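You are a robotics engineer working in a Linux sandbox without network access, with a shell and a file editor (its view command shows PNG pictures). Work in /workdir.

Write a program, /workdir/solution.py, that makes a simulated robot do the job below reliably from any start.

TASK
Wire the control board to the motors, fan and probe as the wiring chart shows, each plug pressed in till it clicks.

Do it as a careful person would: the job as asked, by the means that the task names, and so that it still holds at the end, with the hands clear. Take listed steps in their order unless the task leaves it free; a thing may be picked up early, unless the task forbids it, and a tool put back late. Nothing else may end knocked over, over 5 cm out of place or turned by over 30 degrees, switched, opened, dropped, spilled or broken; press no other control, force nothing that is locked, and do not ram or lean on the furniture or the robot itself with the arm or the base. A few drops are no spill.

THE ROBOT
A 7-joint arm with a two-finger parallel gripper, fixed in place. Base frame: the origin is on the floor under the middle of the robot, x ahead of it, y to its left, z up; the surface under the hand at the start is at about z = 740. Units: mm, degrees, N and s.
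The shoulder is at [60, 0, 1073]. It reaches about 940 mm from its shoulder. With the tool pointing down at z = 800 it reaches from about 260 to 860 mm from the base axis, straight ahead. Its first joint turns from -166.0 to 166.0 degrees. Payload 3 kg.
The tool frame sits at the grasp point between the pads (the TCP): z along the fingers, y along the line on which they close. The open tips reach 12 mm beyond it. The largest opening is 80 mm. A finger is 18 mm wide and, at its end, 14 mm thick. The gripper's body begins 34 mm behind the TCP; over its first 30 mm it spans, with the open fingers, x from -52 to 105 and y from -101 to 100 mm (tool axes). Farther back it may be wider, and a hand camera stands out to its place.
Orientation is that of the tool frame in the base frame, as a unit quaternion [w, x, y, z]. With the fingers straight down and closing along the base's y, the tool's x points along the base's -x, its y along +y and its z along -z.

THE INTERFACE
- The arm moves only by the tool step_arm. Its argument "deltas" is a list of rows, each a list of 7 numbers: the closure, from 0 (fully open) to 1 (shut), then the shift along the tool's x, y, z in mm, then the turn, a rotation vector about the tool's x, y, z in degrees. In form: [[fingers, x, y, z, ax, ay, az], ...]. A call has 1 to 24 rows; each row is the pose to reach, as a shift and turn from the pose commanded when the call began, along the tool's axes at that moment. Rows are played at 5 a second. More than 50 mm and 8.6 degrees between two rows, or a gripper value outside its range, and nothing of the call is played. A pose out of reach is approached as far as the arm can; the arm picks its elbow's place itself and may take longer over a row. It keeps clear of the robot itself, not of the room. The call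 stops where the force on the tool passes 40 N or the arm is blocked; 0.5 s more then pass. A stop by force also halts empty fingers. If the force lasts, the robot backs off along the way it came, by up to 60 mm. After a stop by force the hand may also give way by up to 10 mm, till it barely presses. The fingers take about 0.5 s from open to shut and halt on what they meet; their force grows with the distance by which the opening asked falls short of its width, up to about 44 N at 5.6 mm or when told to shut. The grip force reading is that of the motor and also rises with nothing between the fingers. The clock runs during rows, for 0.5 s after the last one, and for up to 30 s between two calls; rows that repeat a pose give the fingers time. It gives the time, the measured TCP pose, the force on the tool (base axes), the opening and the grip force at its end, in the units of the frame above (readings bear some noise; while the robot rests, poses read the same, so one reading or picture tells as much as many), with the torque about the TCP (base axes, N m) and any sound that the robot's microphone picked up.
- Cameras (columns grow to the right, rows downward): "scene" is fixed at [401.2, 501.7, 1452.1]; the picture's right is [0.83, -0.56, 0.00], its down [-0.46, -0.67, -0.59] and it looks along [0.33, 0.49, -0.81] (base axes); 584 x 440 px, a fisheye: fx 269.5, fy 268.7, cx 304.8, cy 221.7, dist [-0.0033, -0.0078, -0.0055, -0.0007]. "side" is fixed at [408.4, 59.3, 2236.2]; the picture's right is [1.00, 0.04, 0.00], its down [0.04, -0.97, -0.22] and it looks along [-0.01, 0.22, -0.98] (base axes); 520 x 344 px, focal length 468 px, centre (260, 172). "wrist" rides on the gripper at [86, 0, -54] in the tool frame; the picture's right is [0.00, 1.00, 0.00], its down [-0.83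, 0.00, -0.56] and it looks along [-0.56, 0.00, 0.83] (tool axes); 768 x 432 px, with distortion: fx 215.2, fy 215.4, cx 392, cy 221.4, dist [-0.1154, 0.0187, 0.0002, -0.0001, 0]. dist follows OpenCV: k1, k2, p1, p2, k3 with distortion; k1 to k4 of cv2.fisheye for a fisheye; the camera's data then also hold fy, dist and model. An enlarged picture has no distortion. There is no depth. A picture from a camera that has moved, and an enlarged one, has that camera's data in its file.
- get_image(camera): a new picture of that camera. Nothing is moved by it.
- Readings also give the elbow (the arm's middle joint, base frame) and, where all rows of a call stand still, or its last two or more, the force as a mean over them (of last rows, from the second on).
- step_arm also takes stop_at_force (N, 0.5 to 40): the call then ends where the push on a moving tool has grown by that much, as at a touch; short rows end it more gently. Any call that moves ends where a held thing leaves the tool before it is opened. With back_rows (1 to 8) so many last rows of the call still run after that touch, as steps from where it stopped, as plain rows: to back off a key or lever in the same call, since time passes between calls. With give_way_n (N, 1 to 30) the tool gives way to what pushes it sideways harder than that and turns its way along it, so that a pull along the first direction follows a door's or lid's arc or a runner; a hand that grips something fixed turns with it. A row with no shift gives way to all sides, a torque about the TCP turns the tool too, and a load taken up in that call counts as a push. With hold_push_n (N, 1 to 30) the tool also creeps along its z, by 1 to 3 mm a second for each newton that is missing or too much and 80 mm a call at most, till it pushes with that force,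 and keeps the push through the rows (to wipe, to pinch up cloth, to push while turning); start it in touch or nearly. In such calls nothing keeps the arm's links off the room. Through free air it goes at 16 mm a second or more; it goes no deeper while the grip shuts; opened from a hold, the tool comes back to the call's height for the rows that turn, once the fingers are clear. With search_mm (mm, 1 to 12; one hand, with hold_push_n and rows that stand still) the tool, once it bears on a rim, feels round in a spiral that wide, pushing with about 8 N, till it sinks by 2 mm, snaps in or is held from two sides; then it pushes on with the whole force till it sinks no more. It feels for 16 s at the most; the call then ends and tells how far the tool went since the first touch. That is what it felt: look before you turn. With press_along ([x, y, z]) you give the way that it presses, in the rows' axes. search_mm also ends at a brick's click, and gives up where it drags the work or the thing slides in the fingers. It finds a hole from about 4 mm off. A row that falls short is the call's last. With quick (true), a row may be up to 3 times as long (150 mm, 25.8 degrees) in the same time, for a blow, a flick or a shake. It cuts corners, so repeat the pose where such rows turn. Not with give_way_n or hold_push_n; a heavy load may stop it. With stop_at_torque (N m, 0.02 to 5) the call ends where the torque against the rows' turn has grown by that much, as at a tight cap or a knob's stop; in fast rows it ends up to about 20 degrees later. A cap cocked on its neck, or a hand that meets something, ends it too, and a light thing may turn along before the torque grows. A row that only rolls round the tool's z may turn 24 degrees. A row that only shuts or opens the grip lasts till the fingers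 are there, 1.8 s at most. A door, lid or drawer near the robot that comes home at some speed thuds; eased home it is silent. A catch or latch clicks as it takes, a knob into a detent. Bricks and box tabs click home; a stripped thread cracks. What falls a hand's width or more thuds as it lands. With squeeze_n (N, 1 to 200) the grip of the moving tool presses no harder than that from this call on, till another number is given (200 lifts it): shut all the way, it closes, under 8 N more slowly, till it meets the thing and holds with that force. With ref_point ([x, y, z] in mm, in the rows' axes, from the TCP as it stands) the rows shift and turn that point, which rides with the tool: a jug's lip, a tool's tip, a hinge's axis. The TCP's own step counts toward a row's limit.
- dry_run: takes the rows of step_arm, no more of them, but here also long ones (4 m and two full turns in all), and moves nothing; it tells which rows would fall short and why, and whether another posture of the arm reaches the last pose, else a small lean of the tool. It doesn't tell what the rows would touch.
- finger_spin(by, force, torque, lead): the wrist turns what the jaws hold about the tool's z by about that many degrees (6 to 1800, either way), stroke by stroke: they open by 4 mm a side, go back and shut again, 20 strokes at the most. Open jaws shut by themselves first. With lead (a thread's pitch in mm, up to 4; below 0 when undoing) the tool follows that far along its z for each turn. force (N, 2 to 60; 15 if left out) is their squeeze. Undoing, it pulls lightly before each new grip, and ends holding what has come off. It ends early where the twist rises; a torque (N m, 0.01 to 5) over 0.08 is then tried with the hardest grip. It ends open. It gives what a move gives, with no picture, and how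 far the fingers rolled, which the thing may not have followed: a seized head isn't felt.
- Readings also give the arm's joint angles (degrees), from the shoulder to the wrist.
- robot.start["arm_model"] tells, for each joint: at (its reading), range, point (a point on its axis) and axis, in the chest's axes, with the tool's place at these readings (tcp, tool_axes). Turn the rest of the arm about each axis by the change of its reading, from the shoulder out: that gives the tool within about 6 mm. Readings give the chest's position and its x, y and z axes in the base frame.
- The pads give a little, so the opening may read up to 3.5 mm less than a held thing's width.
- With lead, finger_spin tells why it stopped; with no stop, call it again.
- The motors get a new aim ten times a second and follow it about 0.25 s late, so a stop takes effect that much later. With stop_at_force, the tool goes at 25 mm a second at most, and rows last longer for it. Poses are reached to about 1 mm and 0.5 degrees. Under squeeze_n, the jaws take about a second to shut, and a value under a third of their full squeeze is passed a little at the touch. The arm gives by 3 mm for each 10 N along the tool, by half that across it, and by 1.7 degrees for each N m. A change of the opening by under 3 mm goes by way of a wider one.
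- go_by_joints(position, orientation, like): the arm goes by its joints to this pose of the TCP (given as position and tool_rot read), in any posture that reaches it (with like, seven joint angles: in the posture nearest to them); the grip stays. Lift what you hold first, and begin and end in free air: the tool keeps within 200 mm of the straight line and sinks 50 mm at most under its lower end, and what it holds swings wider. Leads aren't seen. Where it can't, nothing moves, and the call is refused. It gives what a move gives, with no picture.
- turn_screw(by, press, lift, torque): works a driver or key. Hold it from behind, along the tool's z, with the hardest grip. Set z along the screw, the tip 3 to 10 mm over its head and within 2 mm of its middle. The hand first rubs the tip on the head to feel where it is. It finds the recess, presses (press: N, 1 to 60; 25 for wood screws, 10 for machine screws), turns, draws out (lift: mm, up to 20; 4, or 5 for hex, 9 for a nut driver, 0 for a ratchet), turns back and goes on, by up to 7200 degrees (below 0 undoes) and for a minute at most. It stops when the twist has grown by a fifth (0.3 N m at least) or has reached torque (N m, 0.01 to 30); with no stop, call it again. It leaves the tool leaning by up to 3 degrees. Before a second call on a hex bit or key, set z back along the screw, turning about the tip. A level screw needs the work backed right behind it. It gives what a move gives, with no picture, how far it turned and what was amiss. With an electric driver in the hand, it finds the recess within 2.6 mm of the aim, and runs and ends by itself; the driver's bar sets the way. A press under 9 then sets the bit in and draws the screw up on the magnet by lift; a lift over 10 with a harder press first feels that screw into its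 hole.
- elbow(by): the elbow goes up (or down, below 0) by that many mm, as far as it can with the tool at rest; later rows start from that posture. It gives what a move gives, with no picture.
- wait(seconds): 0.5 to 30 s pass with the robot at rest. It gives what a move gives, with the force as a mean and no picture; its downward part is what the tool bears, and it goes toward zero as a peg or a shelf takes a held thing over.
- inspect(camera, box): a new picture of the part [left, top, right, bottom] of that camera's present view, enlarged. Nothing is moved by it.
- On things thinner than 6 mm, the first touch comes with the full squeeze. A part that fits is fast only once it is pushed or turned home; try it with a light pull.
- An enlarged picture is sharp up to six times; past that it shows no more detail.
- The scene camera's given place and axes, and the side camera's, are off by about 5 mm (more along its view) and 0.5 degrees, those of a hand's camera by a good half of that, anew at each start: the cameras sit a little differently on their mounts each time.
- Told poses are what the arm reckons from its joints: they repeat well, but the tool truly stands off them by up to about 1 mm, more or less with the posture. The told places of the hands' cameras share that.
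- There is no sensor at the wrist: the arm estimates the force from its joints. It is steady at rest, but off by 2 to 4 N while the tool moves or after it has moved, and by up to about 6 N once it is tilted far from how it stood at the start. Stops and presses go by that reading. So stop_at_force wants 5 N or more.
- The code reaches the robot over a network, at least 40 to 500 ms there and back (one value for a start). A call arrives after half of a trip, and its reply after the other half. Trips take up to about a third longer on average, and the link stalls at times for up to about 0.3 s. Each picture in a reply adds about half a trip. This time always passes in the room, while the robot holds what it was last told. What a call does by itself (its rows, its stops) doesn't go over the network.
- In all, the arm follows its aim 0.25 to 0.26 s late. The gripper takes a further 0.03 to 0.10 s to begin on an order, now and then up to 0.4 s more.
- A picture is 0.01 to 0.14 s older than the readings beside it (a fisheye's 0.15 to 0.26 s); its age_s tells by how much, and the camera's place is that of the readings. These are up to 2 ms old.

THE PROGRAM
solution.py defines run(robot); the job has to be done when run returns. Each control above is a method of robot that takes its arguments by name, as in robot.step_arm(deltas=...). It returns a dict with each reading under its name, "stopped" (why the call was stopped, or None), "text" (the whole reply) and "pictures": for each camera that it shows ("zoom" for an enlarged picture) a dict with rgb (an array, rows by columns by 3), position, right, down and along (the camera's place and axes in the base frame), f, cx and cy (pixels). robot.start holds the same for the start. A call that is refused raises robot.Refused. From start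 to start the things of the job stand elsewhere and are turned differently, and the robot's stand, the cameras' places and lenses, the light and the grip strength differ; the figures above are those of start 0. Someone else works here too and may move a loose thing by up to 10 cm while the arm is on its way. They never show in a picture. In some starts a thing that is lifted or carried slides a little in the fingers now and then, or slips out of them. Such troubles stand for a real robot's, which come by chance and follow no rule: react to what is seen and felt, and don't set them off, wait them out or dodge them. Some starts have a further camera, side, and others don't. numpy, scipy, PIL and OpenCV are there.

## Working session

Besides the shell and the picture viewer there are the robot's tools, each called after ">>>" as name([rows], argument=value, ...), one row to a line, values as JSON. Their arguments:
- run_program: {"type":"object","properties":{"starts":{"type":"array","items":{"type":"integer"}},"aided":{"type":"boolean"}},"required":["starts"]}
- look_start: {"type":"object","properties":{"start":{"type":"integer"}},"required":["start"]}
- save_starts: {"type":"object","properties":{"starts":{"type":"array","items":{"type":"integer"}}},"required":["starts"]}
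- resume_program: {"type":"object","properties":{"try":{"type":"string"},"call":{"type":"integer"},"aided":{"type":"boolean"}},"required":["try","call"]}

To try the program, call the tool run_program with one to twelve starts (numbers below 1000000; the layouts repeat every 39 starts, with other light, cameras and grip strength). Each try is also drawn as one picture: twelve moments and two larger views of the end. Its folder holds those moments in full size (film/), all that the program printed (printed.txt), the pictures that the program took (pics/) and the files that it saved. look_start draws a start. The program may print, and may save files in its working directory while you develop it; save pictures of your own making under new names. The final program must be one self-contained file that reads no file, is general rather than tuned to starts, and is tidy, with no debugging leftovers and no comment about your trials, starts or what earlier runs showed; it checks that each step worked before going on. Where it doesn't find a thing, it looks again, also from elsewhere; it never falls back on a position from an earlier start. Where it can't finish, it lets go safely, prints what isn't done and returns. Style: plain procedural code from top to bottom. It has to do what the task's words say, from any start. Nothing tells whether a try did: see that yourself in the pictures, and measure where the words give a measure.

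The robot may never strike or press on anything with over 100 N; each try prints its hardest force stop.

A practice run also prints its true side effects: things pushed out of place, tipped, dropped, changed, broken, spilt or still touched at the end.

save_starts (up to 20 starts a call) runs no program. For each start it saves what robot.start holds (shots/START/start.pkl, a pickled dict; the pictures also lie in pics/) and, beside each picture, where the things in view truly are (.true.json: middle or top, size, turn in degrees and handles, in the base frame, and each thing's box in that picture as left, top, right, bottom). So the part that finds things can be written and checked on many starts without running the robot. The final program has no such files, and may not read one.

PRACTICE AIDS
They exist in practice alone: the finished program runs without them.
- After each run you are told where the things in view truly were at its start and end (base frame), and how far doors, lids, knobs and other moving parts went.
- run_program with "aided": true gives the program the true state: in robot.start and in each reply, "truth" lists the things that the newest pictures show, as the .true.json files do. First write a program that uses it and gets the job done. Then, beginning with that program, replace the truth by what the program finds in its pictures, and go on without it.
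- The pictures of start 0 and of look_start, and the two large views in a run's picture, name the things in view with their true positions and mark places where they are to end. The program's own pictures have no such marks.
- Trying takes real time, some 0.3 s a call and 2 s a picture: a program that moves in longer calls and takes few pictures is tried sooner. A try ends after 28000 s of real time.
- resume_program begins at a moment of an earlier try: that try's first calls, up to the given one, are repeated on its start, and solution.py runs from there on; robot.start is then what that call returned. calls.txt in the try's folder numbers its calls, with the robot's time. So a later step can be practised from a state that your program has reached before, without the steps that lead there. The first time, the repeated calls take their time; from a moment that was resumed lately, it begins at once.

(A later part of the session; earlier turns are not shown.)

```bash
cd /workdir && cat src/a_base.py src/dbg.py src/devrun.py
```

```text
"""Wire the control board to the motors, the fan and the probe as the wiring chart shows."""
import cv2
import numpy as np
from scipy import ndimage
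from scipy.optimize import least_squares, linear_sum_assignment
from scipy.sparse.csgraph import dijkstra
from scipy.spatial import cKDTree
from scipy.spatial.transform import Rotation

UP = np.array([0.0, 0.0, 1.0])
TABLE_Z = 740.0

# The parts, in mm. A frame is (origin, axes); for the board and the rail, x runs to the right and y away
# from the robot, and the origin lies amid the row of socket mouths.
BOARD_MOUTH_Z, RAIL_MOUTH_Z = 28.0, 36.0
BOARD_SOCKETS = {"X": (-45, 0), "Y": (-15, 0), "Z": (15, 0), "FEED": (45, 0), "FAN": (-58, -40), "PROBE": (58, -40)}
PLUG_WIDTH = {"X": 15, "Y": 15, "Z": 15, "FEED": 15, "FAN": 11, "PROBE": 13}
NAMES = list(BOARD_SOCKETS)
ENDS = [(name, part) for name in NAMES for part in ("rail", "board")]
PLUG_THICKNESS = 10
LEAD_HUES = np.array([3, 20, 46, 134, 220, 272])
ROUNDING = 0.8
PAD_GIVE = 0.9
RAIL_SOCKETS = ((-180, 11), (-108, 15), (-36, 15), (36, 15), (108, 15), (180, 13))
LEANS = {"rail": (25, 15, 35, 45), "board": (45, 48, 51), "table": (15, 0, 30)}
HAND_BOXES = (((-20, -101, -50), (20, 101, -34)), ((-32, -103, -105), (32, 103, -45)), ((-52, -15, -90), (-20, 15, -46)),
              ((70, -15, -85), (106, 15, -49)), ((30, -15, -105), (106, 15, -65)), ((-55, -55, -260), (55, 55, -105)))
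CHART_VIEWS = ((0, 25, 420), (70, 34, 400), (-70, 34, 400), (0, 18, 470))
ATTEMPTS_PER_LEAD = 14

state = {}


class Trouble(Exception):
    """A step did not work out."""


# ---------------------------------------------------------------- geometry

def unit(v):
    v = np.asarray(v, float)
    return v / np.maximum(np.linalg.norm(v, axis=-1, keepdims=True), 1e-9)


def length(v):
    return np.linalg.norm(v, axis=-1)


def turned(rotvec):
    return Rotation.from_rotvec(rotvec, degrees=True).as_matrix()


def turn_of(axes):
    return Rotation.from_matrix(axes).as_rotvec(degrees=True)


def bearing(v):
    return float(np.degrees(np.arctan2(v[1], v[0])))


def toward(angle):
    return np.array([np.cos(np.radians(angle)), np.sin(np.radians(angle)), 0.0])


def wrapped(angle):
    return (angle + 180) % 360 - 180


def out_of(frame, points):
    return frame[0] + np.asarray(points, float) @ frame[1].T


def into(frame, points):
    return (np.asarray(points, float) - frame[0]) @ frame[1]


def chained(outer, inner):
    return out_of(outer, inner[0]), outer[1] @ inner[1]


def inverse(frame):
    return -frame[0] @ frame[1], frame[1].T


def shifted(frame, by):
    return frame[0] + by, frame[1]


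def at_level(frame, z):
    return np.r_[frame[0][:2], z], frame[1]


def between(a, b, share):
    return a[0] + (b[0] - a[0]) * share, a[1] @ turned(turn_of(a[1].T @ b[1]) * share)


def apart(a, b, shifts, turn):
    """Whether two frames differ by more than the shifts along the first one's axes, or by more than the turn."""
    return length(into(a, b[0]) / shifts) > 1 or length(turn_of(a[1].T @ b[1])) > turn


def tool_axes(heading, pitch):
    """The hand camera looks toward the heading; a positive pitch swings the fingers that way too."""
    return turned(UP * heading) @ turned([0, 180 - pitch, 0])


def grid(*ranges):
    return np.stack(np.meshgrid(*ranges, indexing="ij"), -1).astype(float)


# ---------------------------------------------------------------- cameras

def camera_of(picture, mount_error=None):
    """The camera's frame; the hand camera's is reckoned from the tool, with its calibration."""
    axes = np.array([picture["right"], picture["down"], picture["along"]]).T
    if "tool" not in picture:
        return np.array(picture["position"], float), axes
    error = state["mount_error"] if mount_error is None else mount_error
    return chained((picture["tool"][0], axes), (state["mount"][0] @ state["mount"][1] + error[:3], turned(error[3:6])))


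def project(picture, points, camera=None):
    """Pixels of points in the base frame; what lies behind the lens falls far outside the picture."""
    seen = into(camera or camera_of(picture), points)
    flat = seen[..., :2] / np.maximum(seen[..., 2:], 1e-3)
    r = length(flat)[..., None] + 1e-9
    k = picture.get("dist")
    if picture.get("model") == "fisheye":
        t = np.arctan(r)
        flat = flat * t * (1 + k[0] * t ** 2 + k[1] * t ** 4 + k[2] * t ** 6 + k[3] * t ** 8) / r
    elif k is not None:
        r = np.minimum(r, 5)
        flat = flat * (1 + k[0] * r ** 2 + k[1] * r ** 4 + k[4] * r ** 6)
    pixels = flat * [picture["f"], picture.get("fy", picture["f"])] + [picture["cx"], picture["cy"]]
    return np.where(seen[..., 2:] > 1, np.clip(pixels, -9999, 9999), -9999)


def ray_through(picture, pixel):
    """The direction in which a pixel of an enlarged picture lies."""
    return unit(camera_of(picture)[1] @ np.r_[(pixel - [picture["cx"], picture["cy"]]) / picture["f"], 1])


def in_view(picture, pixels, rim=1):
    rows, columns = picture["rgb"].shape[:2]
    return ((pixels >= rim) & (pixels <= np.array([columns, rows]) - 1 - rim)).all(-1)


def sample(image, pixels):
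    return ndimage.map_coordinates(np.asarray(image, np.float32), [pixels[..., 1], pixels[..., 0]], order=1)


def unwarp(picture, points):
    pixels = project(picture, points).astype(np.float32)
    return cv2.remap(picture["rgb"], pixels[..., 0], pixels[..., 1], cv2.INTER_LINEAR)


def blurred(image, sigma):
    return cv2.GaussianBlur(np.asarray(image, np.float32), (0, 0), sigma)


def photo(robot, points=None):
    """A picture from the hand: the whole view, or enlarged around the points."""
    if points is None:
        return dict(robot.get_image(camera="wrist")["pictures"]["wrist"], tool=tool_pose())
    lens = state["lens"]
    size = np.array(lens["rgb"].shape[1::-1])
    pixels = np.clip(project(lens, np.reshape(points, (-1, 3)), chained(tool_pose(), state["mount"])), 0, size)
    half = size / 2 * np.clip((np.ptp(pixels, axis=0) / size).max(), 1 / 6, 1)
    middle = np.clip((pixels.min(0) + pixels.max(0)) / 2, half, size - half)
    box = [int(v) for v in np.r_[middle - half, middle + half]]
    return dict(robot.inspect(camera="wrist", box=box)["pictures"]["zoom"], tool=tool_pose())


def around(point, reach):
    return point + np.vstack([np.eye(3), -np.eye(3)]) * reach


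def view_pose(target, heading, pitch, distance):
    """The tool pose that has the target well in view, beside the fingers."""
    axes = tool_axes(heading, pitch)
    return target - axes @ (state["mount"][0] + unit([-0.45, 0, 0.89]) * distance), axes


# ---------------------------------------------------------------- the arm

def arm_poses(angles):
    """For rows of joint angles: the tool's places and axes, and the joints' places and axes."""
    model = state["arm"]
    axes = np.tile(np.eye(3), (len(angles), 1, 1))
    offset = np.tile(state["chest"], (len(angles), 1))
    places, ways = [], []
    for turn, point, way in zip(np.radians(angles - model["at"]).T, np.array(model["point"]), unit(model["axis"])):
        places.append(axes @ point + offset)
        ways.append(axes @ way)
        cross, turn = np.cross(np.eye(3), way), turn[:, None, None]
        axes = axes @ (np.eye(3) + np.sin(turn) * cross + (1 - np.cos(turn)) * (cross @ cross))
        offset = places[-1] - axes @ point
    return axes @ model["tcp"] + offset, axes @ np.transpose(model["tool_axes"]), np.stack(places, 1), np.stack(ways, 1)


def jacobians(tcp, places, ways):
    return np.concatenate([np.cross(ways, tcp[:, None] - places) / 300, ways], 2).transpose(0, 2, 1)


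def joint_room(angles):
    limits = np.array(state["arm"]["range"])
    return np.minimum(angles - limits[:, 0], limits[:, 1] - angles).min(-1)


def solve_arm(pose, angles, slack):
    """Joint angles that reach the pose, sought from each row: within the limits, the elbow up and off the mast."""
    for _ in range(20):
        tcp, axes, places, ways = arm_poses(angles)
        miss = np.c_[(pose[0] - tcp) / 300, np.radians(turn_of(pose[1] @ axes.transpose(0, 2, 1)))]
        if np.abs(miss).max() < 3e-4:
            break
        jacobian = jacobians(tcp, places, ways)
        square = jacobian @ jacobian.transpose(0, 2, 1) + 1e-3 * np.eye(6)
        step = np.degrees(jacobian.transpose(0, 2, 1) @ np.linalg.solve(square, miss[..., None]))[..., 0]
        angles = angles + step * np.minimum(1, 25 / np.abs(step).max(1, keepdims=True).clip(1e-9))
    middle = np.mean(state["arm"]["range"], 1)
    angles = wrapped(angles - middle) + middle
    x, y, z = places[:, 3].T + 3 * slack
    upright = (z > TABLE_Z + 280) & (x > np.where(y > 0, -70, -150)) & (np.abs(angles[:, 2]) < 95 + slack)
    unfolded = (angles[:, 3] > 30) & (angles[:, 3] < 165 + slack)
    return angles[(np.abs(miss).max(1) < 2e-3) & (joint_room(angles) > 3 - slack) & upright & unfolded]


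def postures(pose):
    """An even spread of the postures that reach the pose, and how awkward each is."""
    azimuth, chance = bearing(pose[0] - state["chest"]), np.random.default_rng(0)
    angles = solve_arm(pose, chance.uniform([azimuth - 90, -10, -70, 50, -160, -20, -200],
                                            [azimuth + 90, 80, 70, 150, 160, 100, 110], (100, 7)), 20)
    if len(angles):
        angles = solve_arm(pose, chance.choice(angles, 300) + chance.normal(0, 20, (300, 7)), 0)
    if not len(angles):
        return angles, np.zeros(0)
    tcp, _, places, ways = arm_poses(angles)
    freedom = np.linalg.svd(jacobians(tcp, places, ways), compute_uv=False)[:, -1]
    behind = np.maximum(0, np.where(places[:, 3, 1] > 0, 100, 20) - places[:, 3, 0])
    cost = (12 / joint_room(angles)) ** 2 + (0.06 / freedom) ** 2 + (angles[:, 2] / 80) ** 2 + (behind / 90) ** 2
    kept = []
    for k in np.argsort(cost):
        if length(angles[kept] - angles[k]).min(initial=99) > 13:
            kept.append(k)
    return angles[kept], cost[kept]


def strain(pose):
    """How awkward the best posture for the pose is; 99 where there is none."""
    return postures(pose)[1].min(initial=99)


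def move_costs(a, b, first, second, usual):
    """For each pair of postures at two poses: a cost for the joints' travel, and for straying near the table."""
    change = second - first[:, None]
    usual += 0.15 * length(b[0] - a[0]) + 0.4 * length(turn_of(a[1].T @ b[1]))
    cost = 0.5 + (length(change) / usual) ** 2
    for share in (0.2, 0.5, 0.8):
        place, axes = between(a, b, share)
        tcp, tool, _, _ = arm_poses((first[:, None] + change * share).reshape(-1, 7))
        stray = length((tcp - place) * [1, 1, 2]) + 60 * length(tool[:, 2] - axes[2])
        cost += (stray.reshape(cost.shape) / (20 + 0.5 * max(0, place[2] - TABLE_Z - 80))) ** 4
    return cost


def plan_moves(poses, later=()):
    """The smoothest run of postures from here through the poses and the later ones; clear of the table, the arm
    may change its posture on the spot. Returns the cost and the (pose, posture) steps, without the later ones."""
    stops = [tool_pose(), tool_pose(), *poses, *later]
    layers = [(joint_angles()[None], 0)] + [postures(pose) for pose in stops[1:]]
    layer_of = np.concatenate([np.full(len(layer[0]), k) for k, layer in enumerate(layers)])
    links = [(0, 2)] + [(k - 1, k) for k in range(1, len(stops))]
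    links += [(k, k) for k in range(1, len(stops)) if stops[k][0][2] > TABLE_Z + 65]
    graph = np.zeros((len(layer_of), len(layer_of)))
    for a, b in links:
        costs = move_costs(stops[a], stops[b], layers[a][0], layers[b][0], 150 if a < b == 2 else 60)
        graph[np.ix_(layer_of == a, layer_of == b)] = costs + layers[b][1]
    total, previous = dijkstra(graph, indices=0, return_predecessors=True)
    total[layer_of < len(stops) - 1] = np.inf
    angles, node, steps = np.vstack([layer[0] for layer in layers]), total.argmin(), []
    while node > 0:
        if layer_of[node] < len(poses) + 2:
            steps.insert(0, (stops[layer_of[node]], angles[node]))
        node = previous[node]
    return total.min(), steps


def note(reply):
    state["reply"] = reply
    state["heard"] += str(reply.get("heard", ""))
    DBGREPLY(reply)
    if state["held"] and abs(held_width() - state["held"]["width"]) > 1.5:
        state["held"] = None
        raise Trouble("the lead slipped from the fingers")
    return reply


def tool_pose():
    reply = state["reply"]
    return np.array(reply["position"], float), Rotation.from_quat(np.roll(reply["tool_rot"], -1)).as_matrix()


def joint_angles():
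    return np.array(state["reply"]["joint angles"], float)


def swing_to(robot, pose, posture, splits=3):
    """One move by the joints. Where the arm finds no way, it is made in halves, and a short one in a straight line."""
    orientation = np.roll(Rotation.from_matrix(pose[1]).as_quat(), 1)
    try:
        note(robot.go_by_joints(position=pose[0].tolist(), orientation=orientation.tolist(), like=posture.tolist()))
    except robot.Refused:
        DBG("REFUSED", np.round(posture))
        if splits and np.abs(posture - joint_angles()).max() > 35:
            halfway = (posture + joint_angles()) / 2
            tcp, axes, _, _ = arm_poses(halfway[None])
            swing_to(robot, (tcp[0], axes[0]), halfway, splits - 1)
            swing_to(robot, pose, posture, splits - 1)
        else:
            glide(robot, [pose])
    if apart(pose, tool_pose(), 15, 15):
        raise Trouble("the arm was stopped on its way")


def follow(robot, poses, later=()):
    """Go through the poses by the joints, in postures that suit the later ones too."""
    cost, steps = plan_moves(poses, later)
    DBG("plan", cost, len(poses), len(steps))
    if not steps:
        raise Trouble("a place is out of reach")
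    for pose, posture in steps:
        swing_to(robot, pose, posture)


def glide(robot, poses, step=35.0, **options):
    """Move in straight lines through the poses. False where the arm was stopped on the way."""
    here, path = tool_pose(), []
    for a, b in zip([here] + poses, poses):
        count = int(max(length(b[0] - a[0]) / step, length(turn_of(a[1].T @ b[1])) / 7)) + 1
        path += [between(a, b, (k + 1) / count) for k in range(count)]
    for first in range(0, len(path), 24):
        part = path[first:first + 24]
        rows = [[state["closure"], *into(here, place).tolist(), *turn_of(here[1].T @ axes).tolist()] for place, axes in part]
        if note(robot.step_arm(deltas=rows, **options))["stopped"]:
            return False
        here = part[-1]
    return True


def glide_freely(robot, poses, step):
    if not glide(robot, poses, step):
        raise Trouble("the hand was stopped on its way")


def set_fingers(robot, opening, squeeze=200):
    state["closure"] = 1 - opening / 80
    note(robot.step_arm(deltas=[[state["closure"], 0, 0, 0, 0, 0, 0]] * 2, squeeze_n=squeeze))


def held_width():
    return state["reply"]["gripper_width"] + PAD_GIVE


def go_look(robot, target, heading, pitch, distance):
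    """Bring the camera to bear on the target, from a flatter angle where the arm is too short."""
    outward = bearing(target - state["chest"])
    for way, lean in ((heading, 0), (heading, 12), (outward, 12), (outward, 25), (outward, 40)):
        pose = view_pose(target, way, pitch + lean, distance)
        if strain(pose) < 10:
            return follow(robot, [pose])
    raise Trouble("no view of the place")


import pickle
CALLS=[0]; LIMIT=[620]; PICS=[]
def DBG(*a):
    with np.printoptions(precision=1,suppress=True,linewidth=200), open('dbg.txt','a') as f:
        print(f"[{CALLS[0]} {state['reply'].get('clock')}]",*[round(float(x),2) if isinstance(x,(float,np.floating)) else x for x in a],file=f)
def DBGREPLY(r):
    x={k:v for k,v in r.items() if k not in ('stopped','text','clock','position','tool_rot','wrist_force','mean force','moment','gripper_width','gripper_force','joint angles','elbow',"joints allow a turn about the tool's z of",'chest position','chest axes','pictures','truth')}
    DBG('   .',into(state['board'],r['position'])+[0,0,28] if 'board' in state else '','F',np.array(r['wrist_force']),'w',r['gripper_width'],np.round(r['joint angles']).astype(int),*(['STOP',r['stopped']] if r['stopped'] else []),*(['EXTRA',x] if x else []))
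def DBGPIC(robot,tag):
    for cam in ('scene','wrist'):
        cv2.imwrite(f's{CALLS[0]:03d}_{tag}.jpg',robot.get_image(camera=cam)['pictures'][cam]['rgb'][...,::-1])
def DBGMAP(im,pictures):
    cv2.imwrite(f'm{CALLS[0]:03d}.jpg',np.ascontiguousarray(im.swapaxes(0,1)[::-1,:,::-1]))
    pickle.dump([dict(p,rgb=cv2.imencode('.png',p['rgb'])[1]) for p in pictures],open(f'o{CALLS[0]:03d}.pkl','wb'))
def DBGKEEP(tag,p,*more):
    pickle.dump((tag,dict(p,rgb=cv2.imencode('.png',p['rgb'])[1]),more),open(f'k{CALLS[0]:03d}_{tag}.pkl','wb'))
def DBGSTATE():
    DBG('STATE'); pickle.dump({k:v for k,v in state.items()},open(f'state{CALLS[0]:03d}.pkl','wb'))
class Limit(BaseException): pass
class DBGRobot:
    def __init__(s,r): s.r=r; s.start=r.start; s.Refused=r.Refused
    def __getattr__(s,n):
        def f(**k):
            CALLS[0]+=1; s.n=s.__dict__.get('n',0)+1
            if s.n>LIMIT[0]: raise Limit
            return getattr(s.r,n)(**k)
        return f



_run=run
def run(robot):
    try: _run(robot)
    except Limit: print('call limit',len(state['plugged']))
```

```bash
cd /workdir && sed -n 300,332p src/d_work.py; cat src/c_mchart.py; cat res.py; cat /tmp/e0.py; echo ------; cat /tmp/e.py; cat sk.py; cat t23.py; cat ed.py
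```

```text
            aside = np.mean(asides) + state["midline"]
            DBG("LINE", aside)
            state["hold"] = chained(state["hold"], ([0, np.clip(aside, -0.4, 0.4) - aside, 0], np.eye(3)))


def come_over_socket(robot, name):
    """Slide the fingers in from the robot's side, between the plugs on the board, to just above the socket."""
    glide_freely(robot, [shifted(holding(seat_of(name, "board")), UP * 13 - toward(ahead()) * 14)], 10)
    line_up(robot, name)
    above = shifted(holding(seat_of(name, "board")), UP * 12)
    glide_freely(robot, [shifted(above, -toward(ahead()) * 13), above], 7)


def carry_to_board(robot, name):
    """Bring the held plug above its socket on the board."""
    route, seated = board_route(name, tool_pose()), holding(seat_of(name, "board"))
    glide_freely(robot, [shifted(tool_pose(), UP * 25), route[0]], 20)
    follow(robot, route[1:], [seated])
    glide_freely(robot, [at_level(route[-1], seated[0][2] + 13)], 10)
    come_over_socket(robot, name)


def pick_in_socket(robot, name, part, gap):
    """Grip a plug that stands in its socket, short of home by about the gap."""
    plug, width = chained(seat_of(name, part), ([-gap, 0, 0], np.eye(3))), PLUG_WIDTH[name]
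    lean = min(LEANS[part], key=lambda lean: strain(chained(plug, grasp_of(lean))) + lean / 10)
    state["misses"][name].append((plug[0], lean))
    state["hold"] = inverse(grasp_of(lean))
    follow(robot, [shifted(holding(plug), UP * 80 + plug[1][:, 2] * 14)], [holding(plug)])
    if part == "rail":
        reach_down(robot, holding(plug), width + 8)
    else:
        set_fingers(robot, width + (6 if BOARD_SOCKETS[name][1] else 1.4))
# ---------------------------------------------------------------- reading the chart and the labels

def first_word(patch):
    """The first dark word on a pale patch: its shape at a standard size, and its width over its height."""
    grey = blurred(patch.mean(2), 0.7)
    ink = np.percentile(grey, 80) - grey
    marks = ndimage.label(ink > 0.45 * ink[8:-8, 8:-8].max())[0]
    dark = ~np.isin(marks, np.r_[0, marks[[0, -1]].ravel(), marks[:, [0, -1]].ravel()]) & (np.bincount(marks.ravel())[marks] > 40)
    if not dark.any():
        raise Trouble("a label is blank")
    rows, columns = np.flatnonzero(dark.any(1)), np.flatnonzero(dark.any(0))
    last = columns[np.r_[np.diff(columns) > 0.3 * len(rows) + 1, True]][0]
    word = ink[rows[0]:rows[-1] + 1, columns[0]:last + 1]
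    shape = blurred(cv2.resize(word, (48, 20), interpolation=cv2.INTER_AREA), 1.3).ravel()
    return unit(shape - shape.mean()), word.shape[1] / word.shape[0]


def read_names(patches, names):
    """Which of the names each patch begins with; each name stands on one of them."""
    words = [first_word(patch) for patch in patches]
    models = [first_word(cv2.putText(np.full((90, 330, 3), 255, np.uint8), name, (10, 70), cv2.FONT_HERSHEY_SIMPLEX, 2.3,
                                     (0, 0, 0), 9)) for name in names]
    likeness = np.array([[shape @ model - abs(np.log(aspect / usual)) for model, usual in models] for shape, aspect in words])
    rows, columns = linear_sum_assignment(likeness, maximize=True)
    DBG("READ", np.round(likeness[rows, columns], 2).tolist(), np.round(np.sort(likeness, 1)[:, -2], 2).tolist(), columns)
    if likeness[rows, columns].min() < 0.1 or (likeness.argmax(1) != columns).sum() > 1:
        raise Trouble("the labels could not be read")
    return [names[k] for k in columns]


def chart_bars(picture):
    """The six coloured bars that stand for the leads, from the top: the pixels of their two ends, and their hues."""
    hue, saturation, value = cv2.cvtColor(blurred(picture["rgb"] / state["white"], 0.8), cv2.COLOR_RGB2HSV).transpose(2, 0, 1)
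    colourful = saturation * value
    mask = (saturation > 0.25) & (colourful > 15) & (colourful > 0.45 * cv2.dilate(colourful, disc(5)))
    _, labels, sizes, _ = cv2.connectedComponentsWithStats(mask.astype(np.uint8))
    right, down = (state["rail"][1].T @ camera_of(picture)[1])[[0, 2], :2] * [[1], [-1]]
    bars = []
    for label in np.flatnonzero(sizes[1:, cv2.CC_STAT_AREA] > 100) + 1:
        pixels = np.argwhere(labels == label)[:, ::-1]
        way = np.linalg.eigh(np.cov(pixels.T))[1][:, ::-1]
        along, across = ((pixels - pixels.mean(0)) @ (way * np.sign(right @ way[:, 0]))).T
        share = (along - along.min()) / np.ptp(along)
        if 6 < np.ptp(along) / (np.ptp(across) + 1) < 16:
            tint = np.angle(np.sum((colourful * np.exp(1j * np.radians(hue)))[labels == label]), deg=True)
            bars.append((np.array([pixels[share < 0.11].mean(0), pixels[share > 0.89].mean(0)]), tint))
    for ends, _ in bars:
        span = ends[1] - ends[0]
        stack = [bar for bar in bars if length(bar[0] - ends).max() < length(span)
                 and np.abs((bar[0] - ends) @ span).max() < 0.25 * span @ span]
        if len(stack) == len(NAMES):
            return [np.array(column) for column in zip(*sorted(stack, key=lambda bar: bar[0].mean(0) @ down))]
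    raise Trouble("the wiring chart was not found")


def read_chart(picture):
    """The chart's frame, amid its lower edge, and its rows as (device on the rail, hue of the lead, socket on the board).
    Places on the sheet are counted in rows from the first bar, and in bar lengths from the bars' left ends."""
    ends, hues = chart_bars(picture)
    sheet = cv2.findHomography(grid(range(len(NAMES)), [0, 1]).reshape(-1, 2), ends.reshape(-1, 2))[0]
    columns = []
    for left, right in ((-0.92, -0.08), (1.08, 1.78)):
        cells = [grid(row + np.linspace(-0.68, 0.36, 49), np.arange(left, right, 0.005)) for row in range(len(NAMES))]
        pixels = [cv2.perspectiveTransform(cell, sheet).astype(np.float32) for cell in cells]
        columns.append(read_names([cv2.remap(picture["rgb"], cell, None, cv2.INTER_CUBIC) for cell in pixels], NAMES))
    leads = linear_sum_assignment(wrapped(hues[:, None] - LEAD_HUES) ** 2)[1]
    DBG("HUES", hues)
    lens, corners = camera_of(picture)[0], cv2.perspectiveTransform(grid([6.24], [-0.97, 1.99]), sheet)[0]
    left, right = at_height(lens, lens + [ray_through(picture, corner) for corner in corners], state["table"] + 3)
    return ((left + right) / 2, turned(UP * bearing(right - left))), list(zip(columns[0], LEAD_HUES[leads], columns[1]))


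def read_rail(picture):
    """Each device's place along the rail: the fan and the probe by their sockets' size, the motors by their labels."""
    places = {}
    for width in set(PLUG_WIDTH.values()):
        names, spots = [name for name in NAMES if PLUG_WIDTH[name] == width], [x for x, size in RAIL_SOCKETS if size == width]
        if len(names) > 1:
            label = grid(np.arange(-19, 19, 0.3), np.arange(31, 13.5, -0.3), [24.5])[:, :, 0].swapaxes(0, 1)
            names = read_names([unwarp(picture, out_of(state["rail"], label + [x, 0, 0])) for x in spots], names)
        places.update(zip(names, spots))
    return places


def read_wiring(robot, x, pitch, distance):
    """Learn each lead's colour and its place on the rail; a lead goes by the name of its socket on the board."""
    go_look(robot, out_of(state["rail"], [x, 190, 110]), ahead(), pitch, distance)
    picture = photo(robot, out_of(state["rail"], grid([x - 330, x + 330], [170], [0, 200])))
    DBGKEEP("chart", picture)
    state["white"] = white_of(picture["rgb"])
    state["chart"], rows = read_chart(picture)
    places = read_rail(photo(robot, out_of(state["rail"], grid([-140, 140], [0, 45], [25]))))
    state["hues"] = np.array([hue for name in NAMES for _, hue, socket in rows if socket == name])
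    state["rail places"] = {socket: places[device] for device, _, socket in rows}
    DBG("WIRING", state["hues"], state["rail places"])


# usage: res.py run call [limit]  -> solution.py that resumes from the state saved at that call
import sys,pickle,base64,zlib,subprocess
run,call=sys.argv[1],int(sys.argv[2]); st=pickle.load(open(f'runs/{run}/state{call:03d}.pkl','rb'))
for k in ('scene','reply'): st.pop(k,None)
st['lens']=dict(st['lens'],rgb=st['lens']['rgb']*0)
extra=open(sys.argv[3]).read() if len(sys.argv)>3 else 'def test(robot):\n    while not state["finished"]: attempt(take_turn,robot)\n'
open('/tmp/x.py','w').write(f'''
import base64,zlib
{extra}
def run(robot):
    robot=DBGRobot(robot); CALLS[0]={call}
    state.update(midline=0.,finished=False,attempts=dict.fromkeys(NAMES,0)); state.update(pickle.loads(zlib.decompress(base64.b64decode({base64.b64encode(zlib.compress(pickle.dumps(st)))!r}))))
    state['reply']=robot.wait(seconds=0.5)
    test(robot); print(len(state["plugged"]), "plugged")
''')
subprocess.run('sh mk.sh /tmp/x.py',shell=True)
def shot(robot,tag):
    DBGKEEP(tag,photo(robot,[around(seat_of(n,'board')[0],16) for n in 'XZ']))
def front(robot,tag):
    go_look(robot,seat_of('Y','board')[0],ahead(),30,190); shot(robot,tag)
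def rows(robot,n,**k):
    r=note(robot.step_arm(deltas=[[state['closure'],0,0,0,0,0,0]]*n,**k)); print(k,r['gripper_width'],r['gripper_force'],r['wrist_force'])
------
def shot(robot,tag):
    DBGKEEP(tag,photo(robot,[around(seat_of(n,'board')[0],16) for n in 'XZ']))
def front(robot,tag):
    go_look(robot,seat_of('Y','board')[0],ahead(),30,190); shot(robot,tag)
def rows(robot,n,**k):
    r=note(robot.step_arm(deltas=[[state['closure'],0,0,0,0,0,0]]*n,**k)); print(k,r['gripper_width'],r['gripper_force'],r['wrist_force'])
def test(robot):
    state['closure']=1; state['hold']=chained(inverse(tool_pose()),seat_of('Y','board')); state['plugged'].add(('Y','board'))
    shot(robot,'pressed')
    press_flush(robot,'Y','board'); shot(robot,'flush')
    let_go(robot); front(robot,'after')
exec(open('/workdir/dev.py').read())
r=sorted(glob.glob('runs/*'))[-1][5:]
K=kept(r,sys.argv[1] if len(sys.argv)>1 else 'k*'); mont([k[0]['rgb'][::-1,::-1] for k in K],cols=min(3,len(K)),w=600,labels=[k[0]['file'] for k in K])
exec(open('dev.py').read())
rows=[]
for r in sorted(glob.glob('runs/'+sys.argv[1])):
    r=r[5:]; K=kept(r,'k*check')[-4:]
    if len(K)<4: continue
    load_state(r,-1); row=[]
    for name,part in sorted(ENDS,key=lambda e:e[1]):
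        s=seat_of(name,part); p=K[(0 if BOARD_SOCKETS[name][0]>0 else 1) if part=='board' else 2+(state['rail places'][name]>0)][0]
        im=unwarp(p,out_of(s,grid(np.arange(-1,15,.16),np.arange(-10,10,.16),[5])[:,:,0])); im[69,:12]=im[69,-12:]=(255,0,255); row.append(im)
    row=np.hstack(row); cv2.putText(row,r[9:],(0,12),0,.5,(0,0,0)); rows.append(row)
cv2.imwrite('v/a.png',np.vstack(rows)[...,::-1])
def sub(f,a,b):
    f='/workdir/src/'+{'a':'a_base','b':'b_survey','c':'c_leads','d':'d_work'}.get(f,f)+'.py'
    s=open(f).read(); assert s.count(a)==1,(a,s.count(a)); open(f,'w').write(s.replace(a,b))

def span(f,a,b,new):
    f='/workdir/src/'+{'a':'a_base','b':'b_survey','c':'c_leads','d':'d_work'}.get(f,f)+'.py'
    s=open(f).read(); i=s.index(a); j=s.index(b,i+1); open(f,'w').write(s[:i]+new+s[j:])
```

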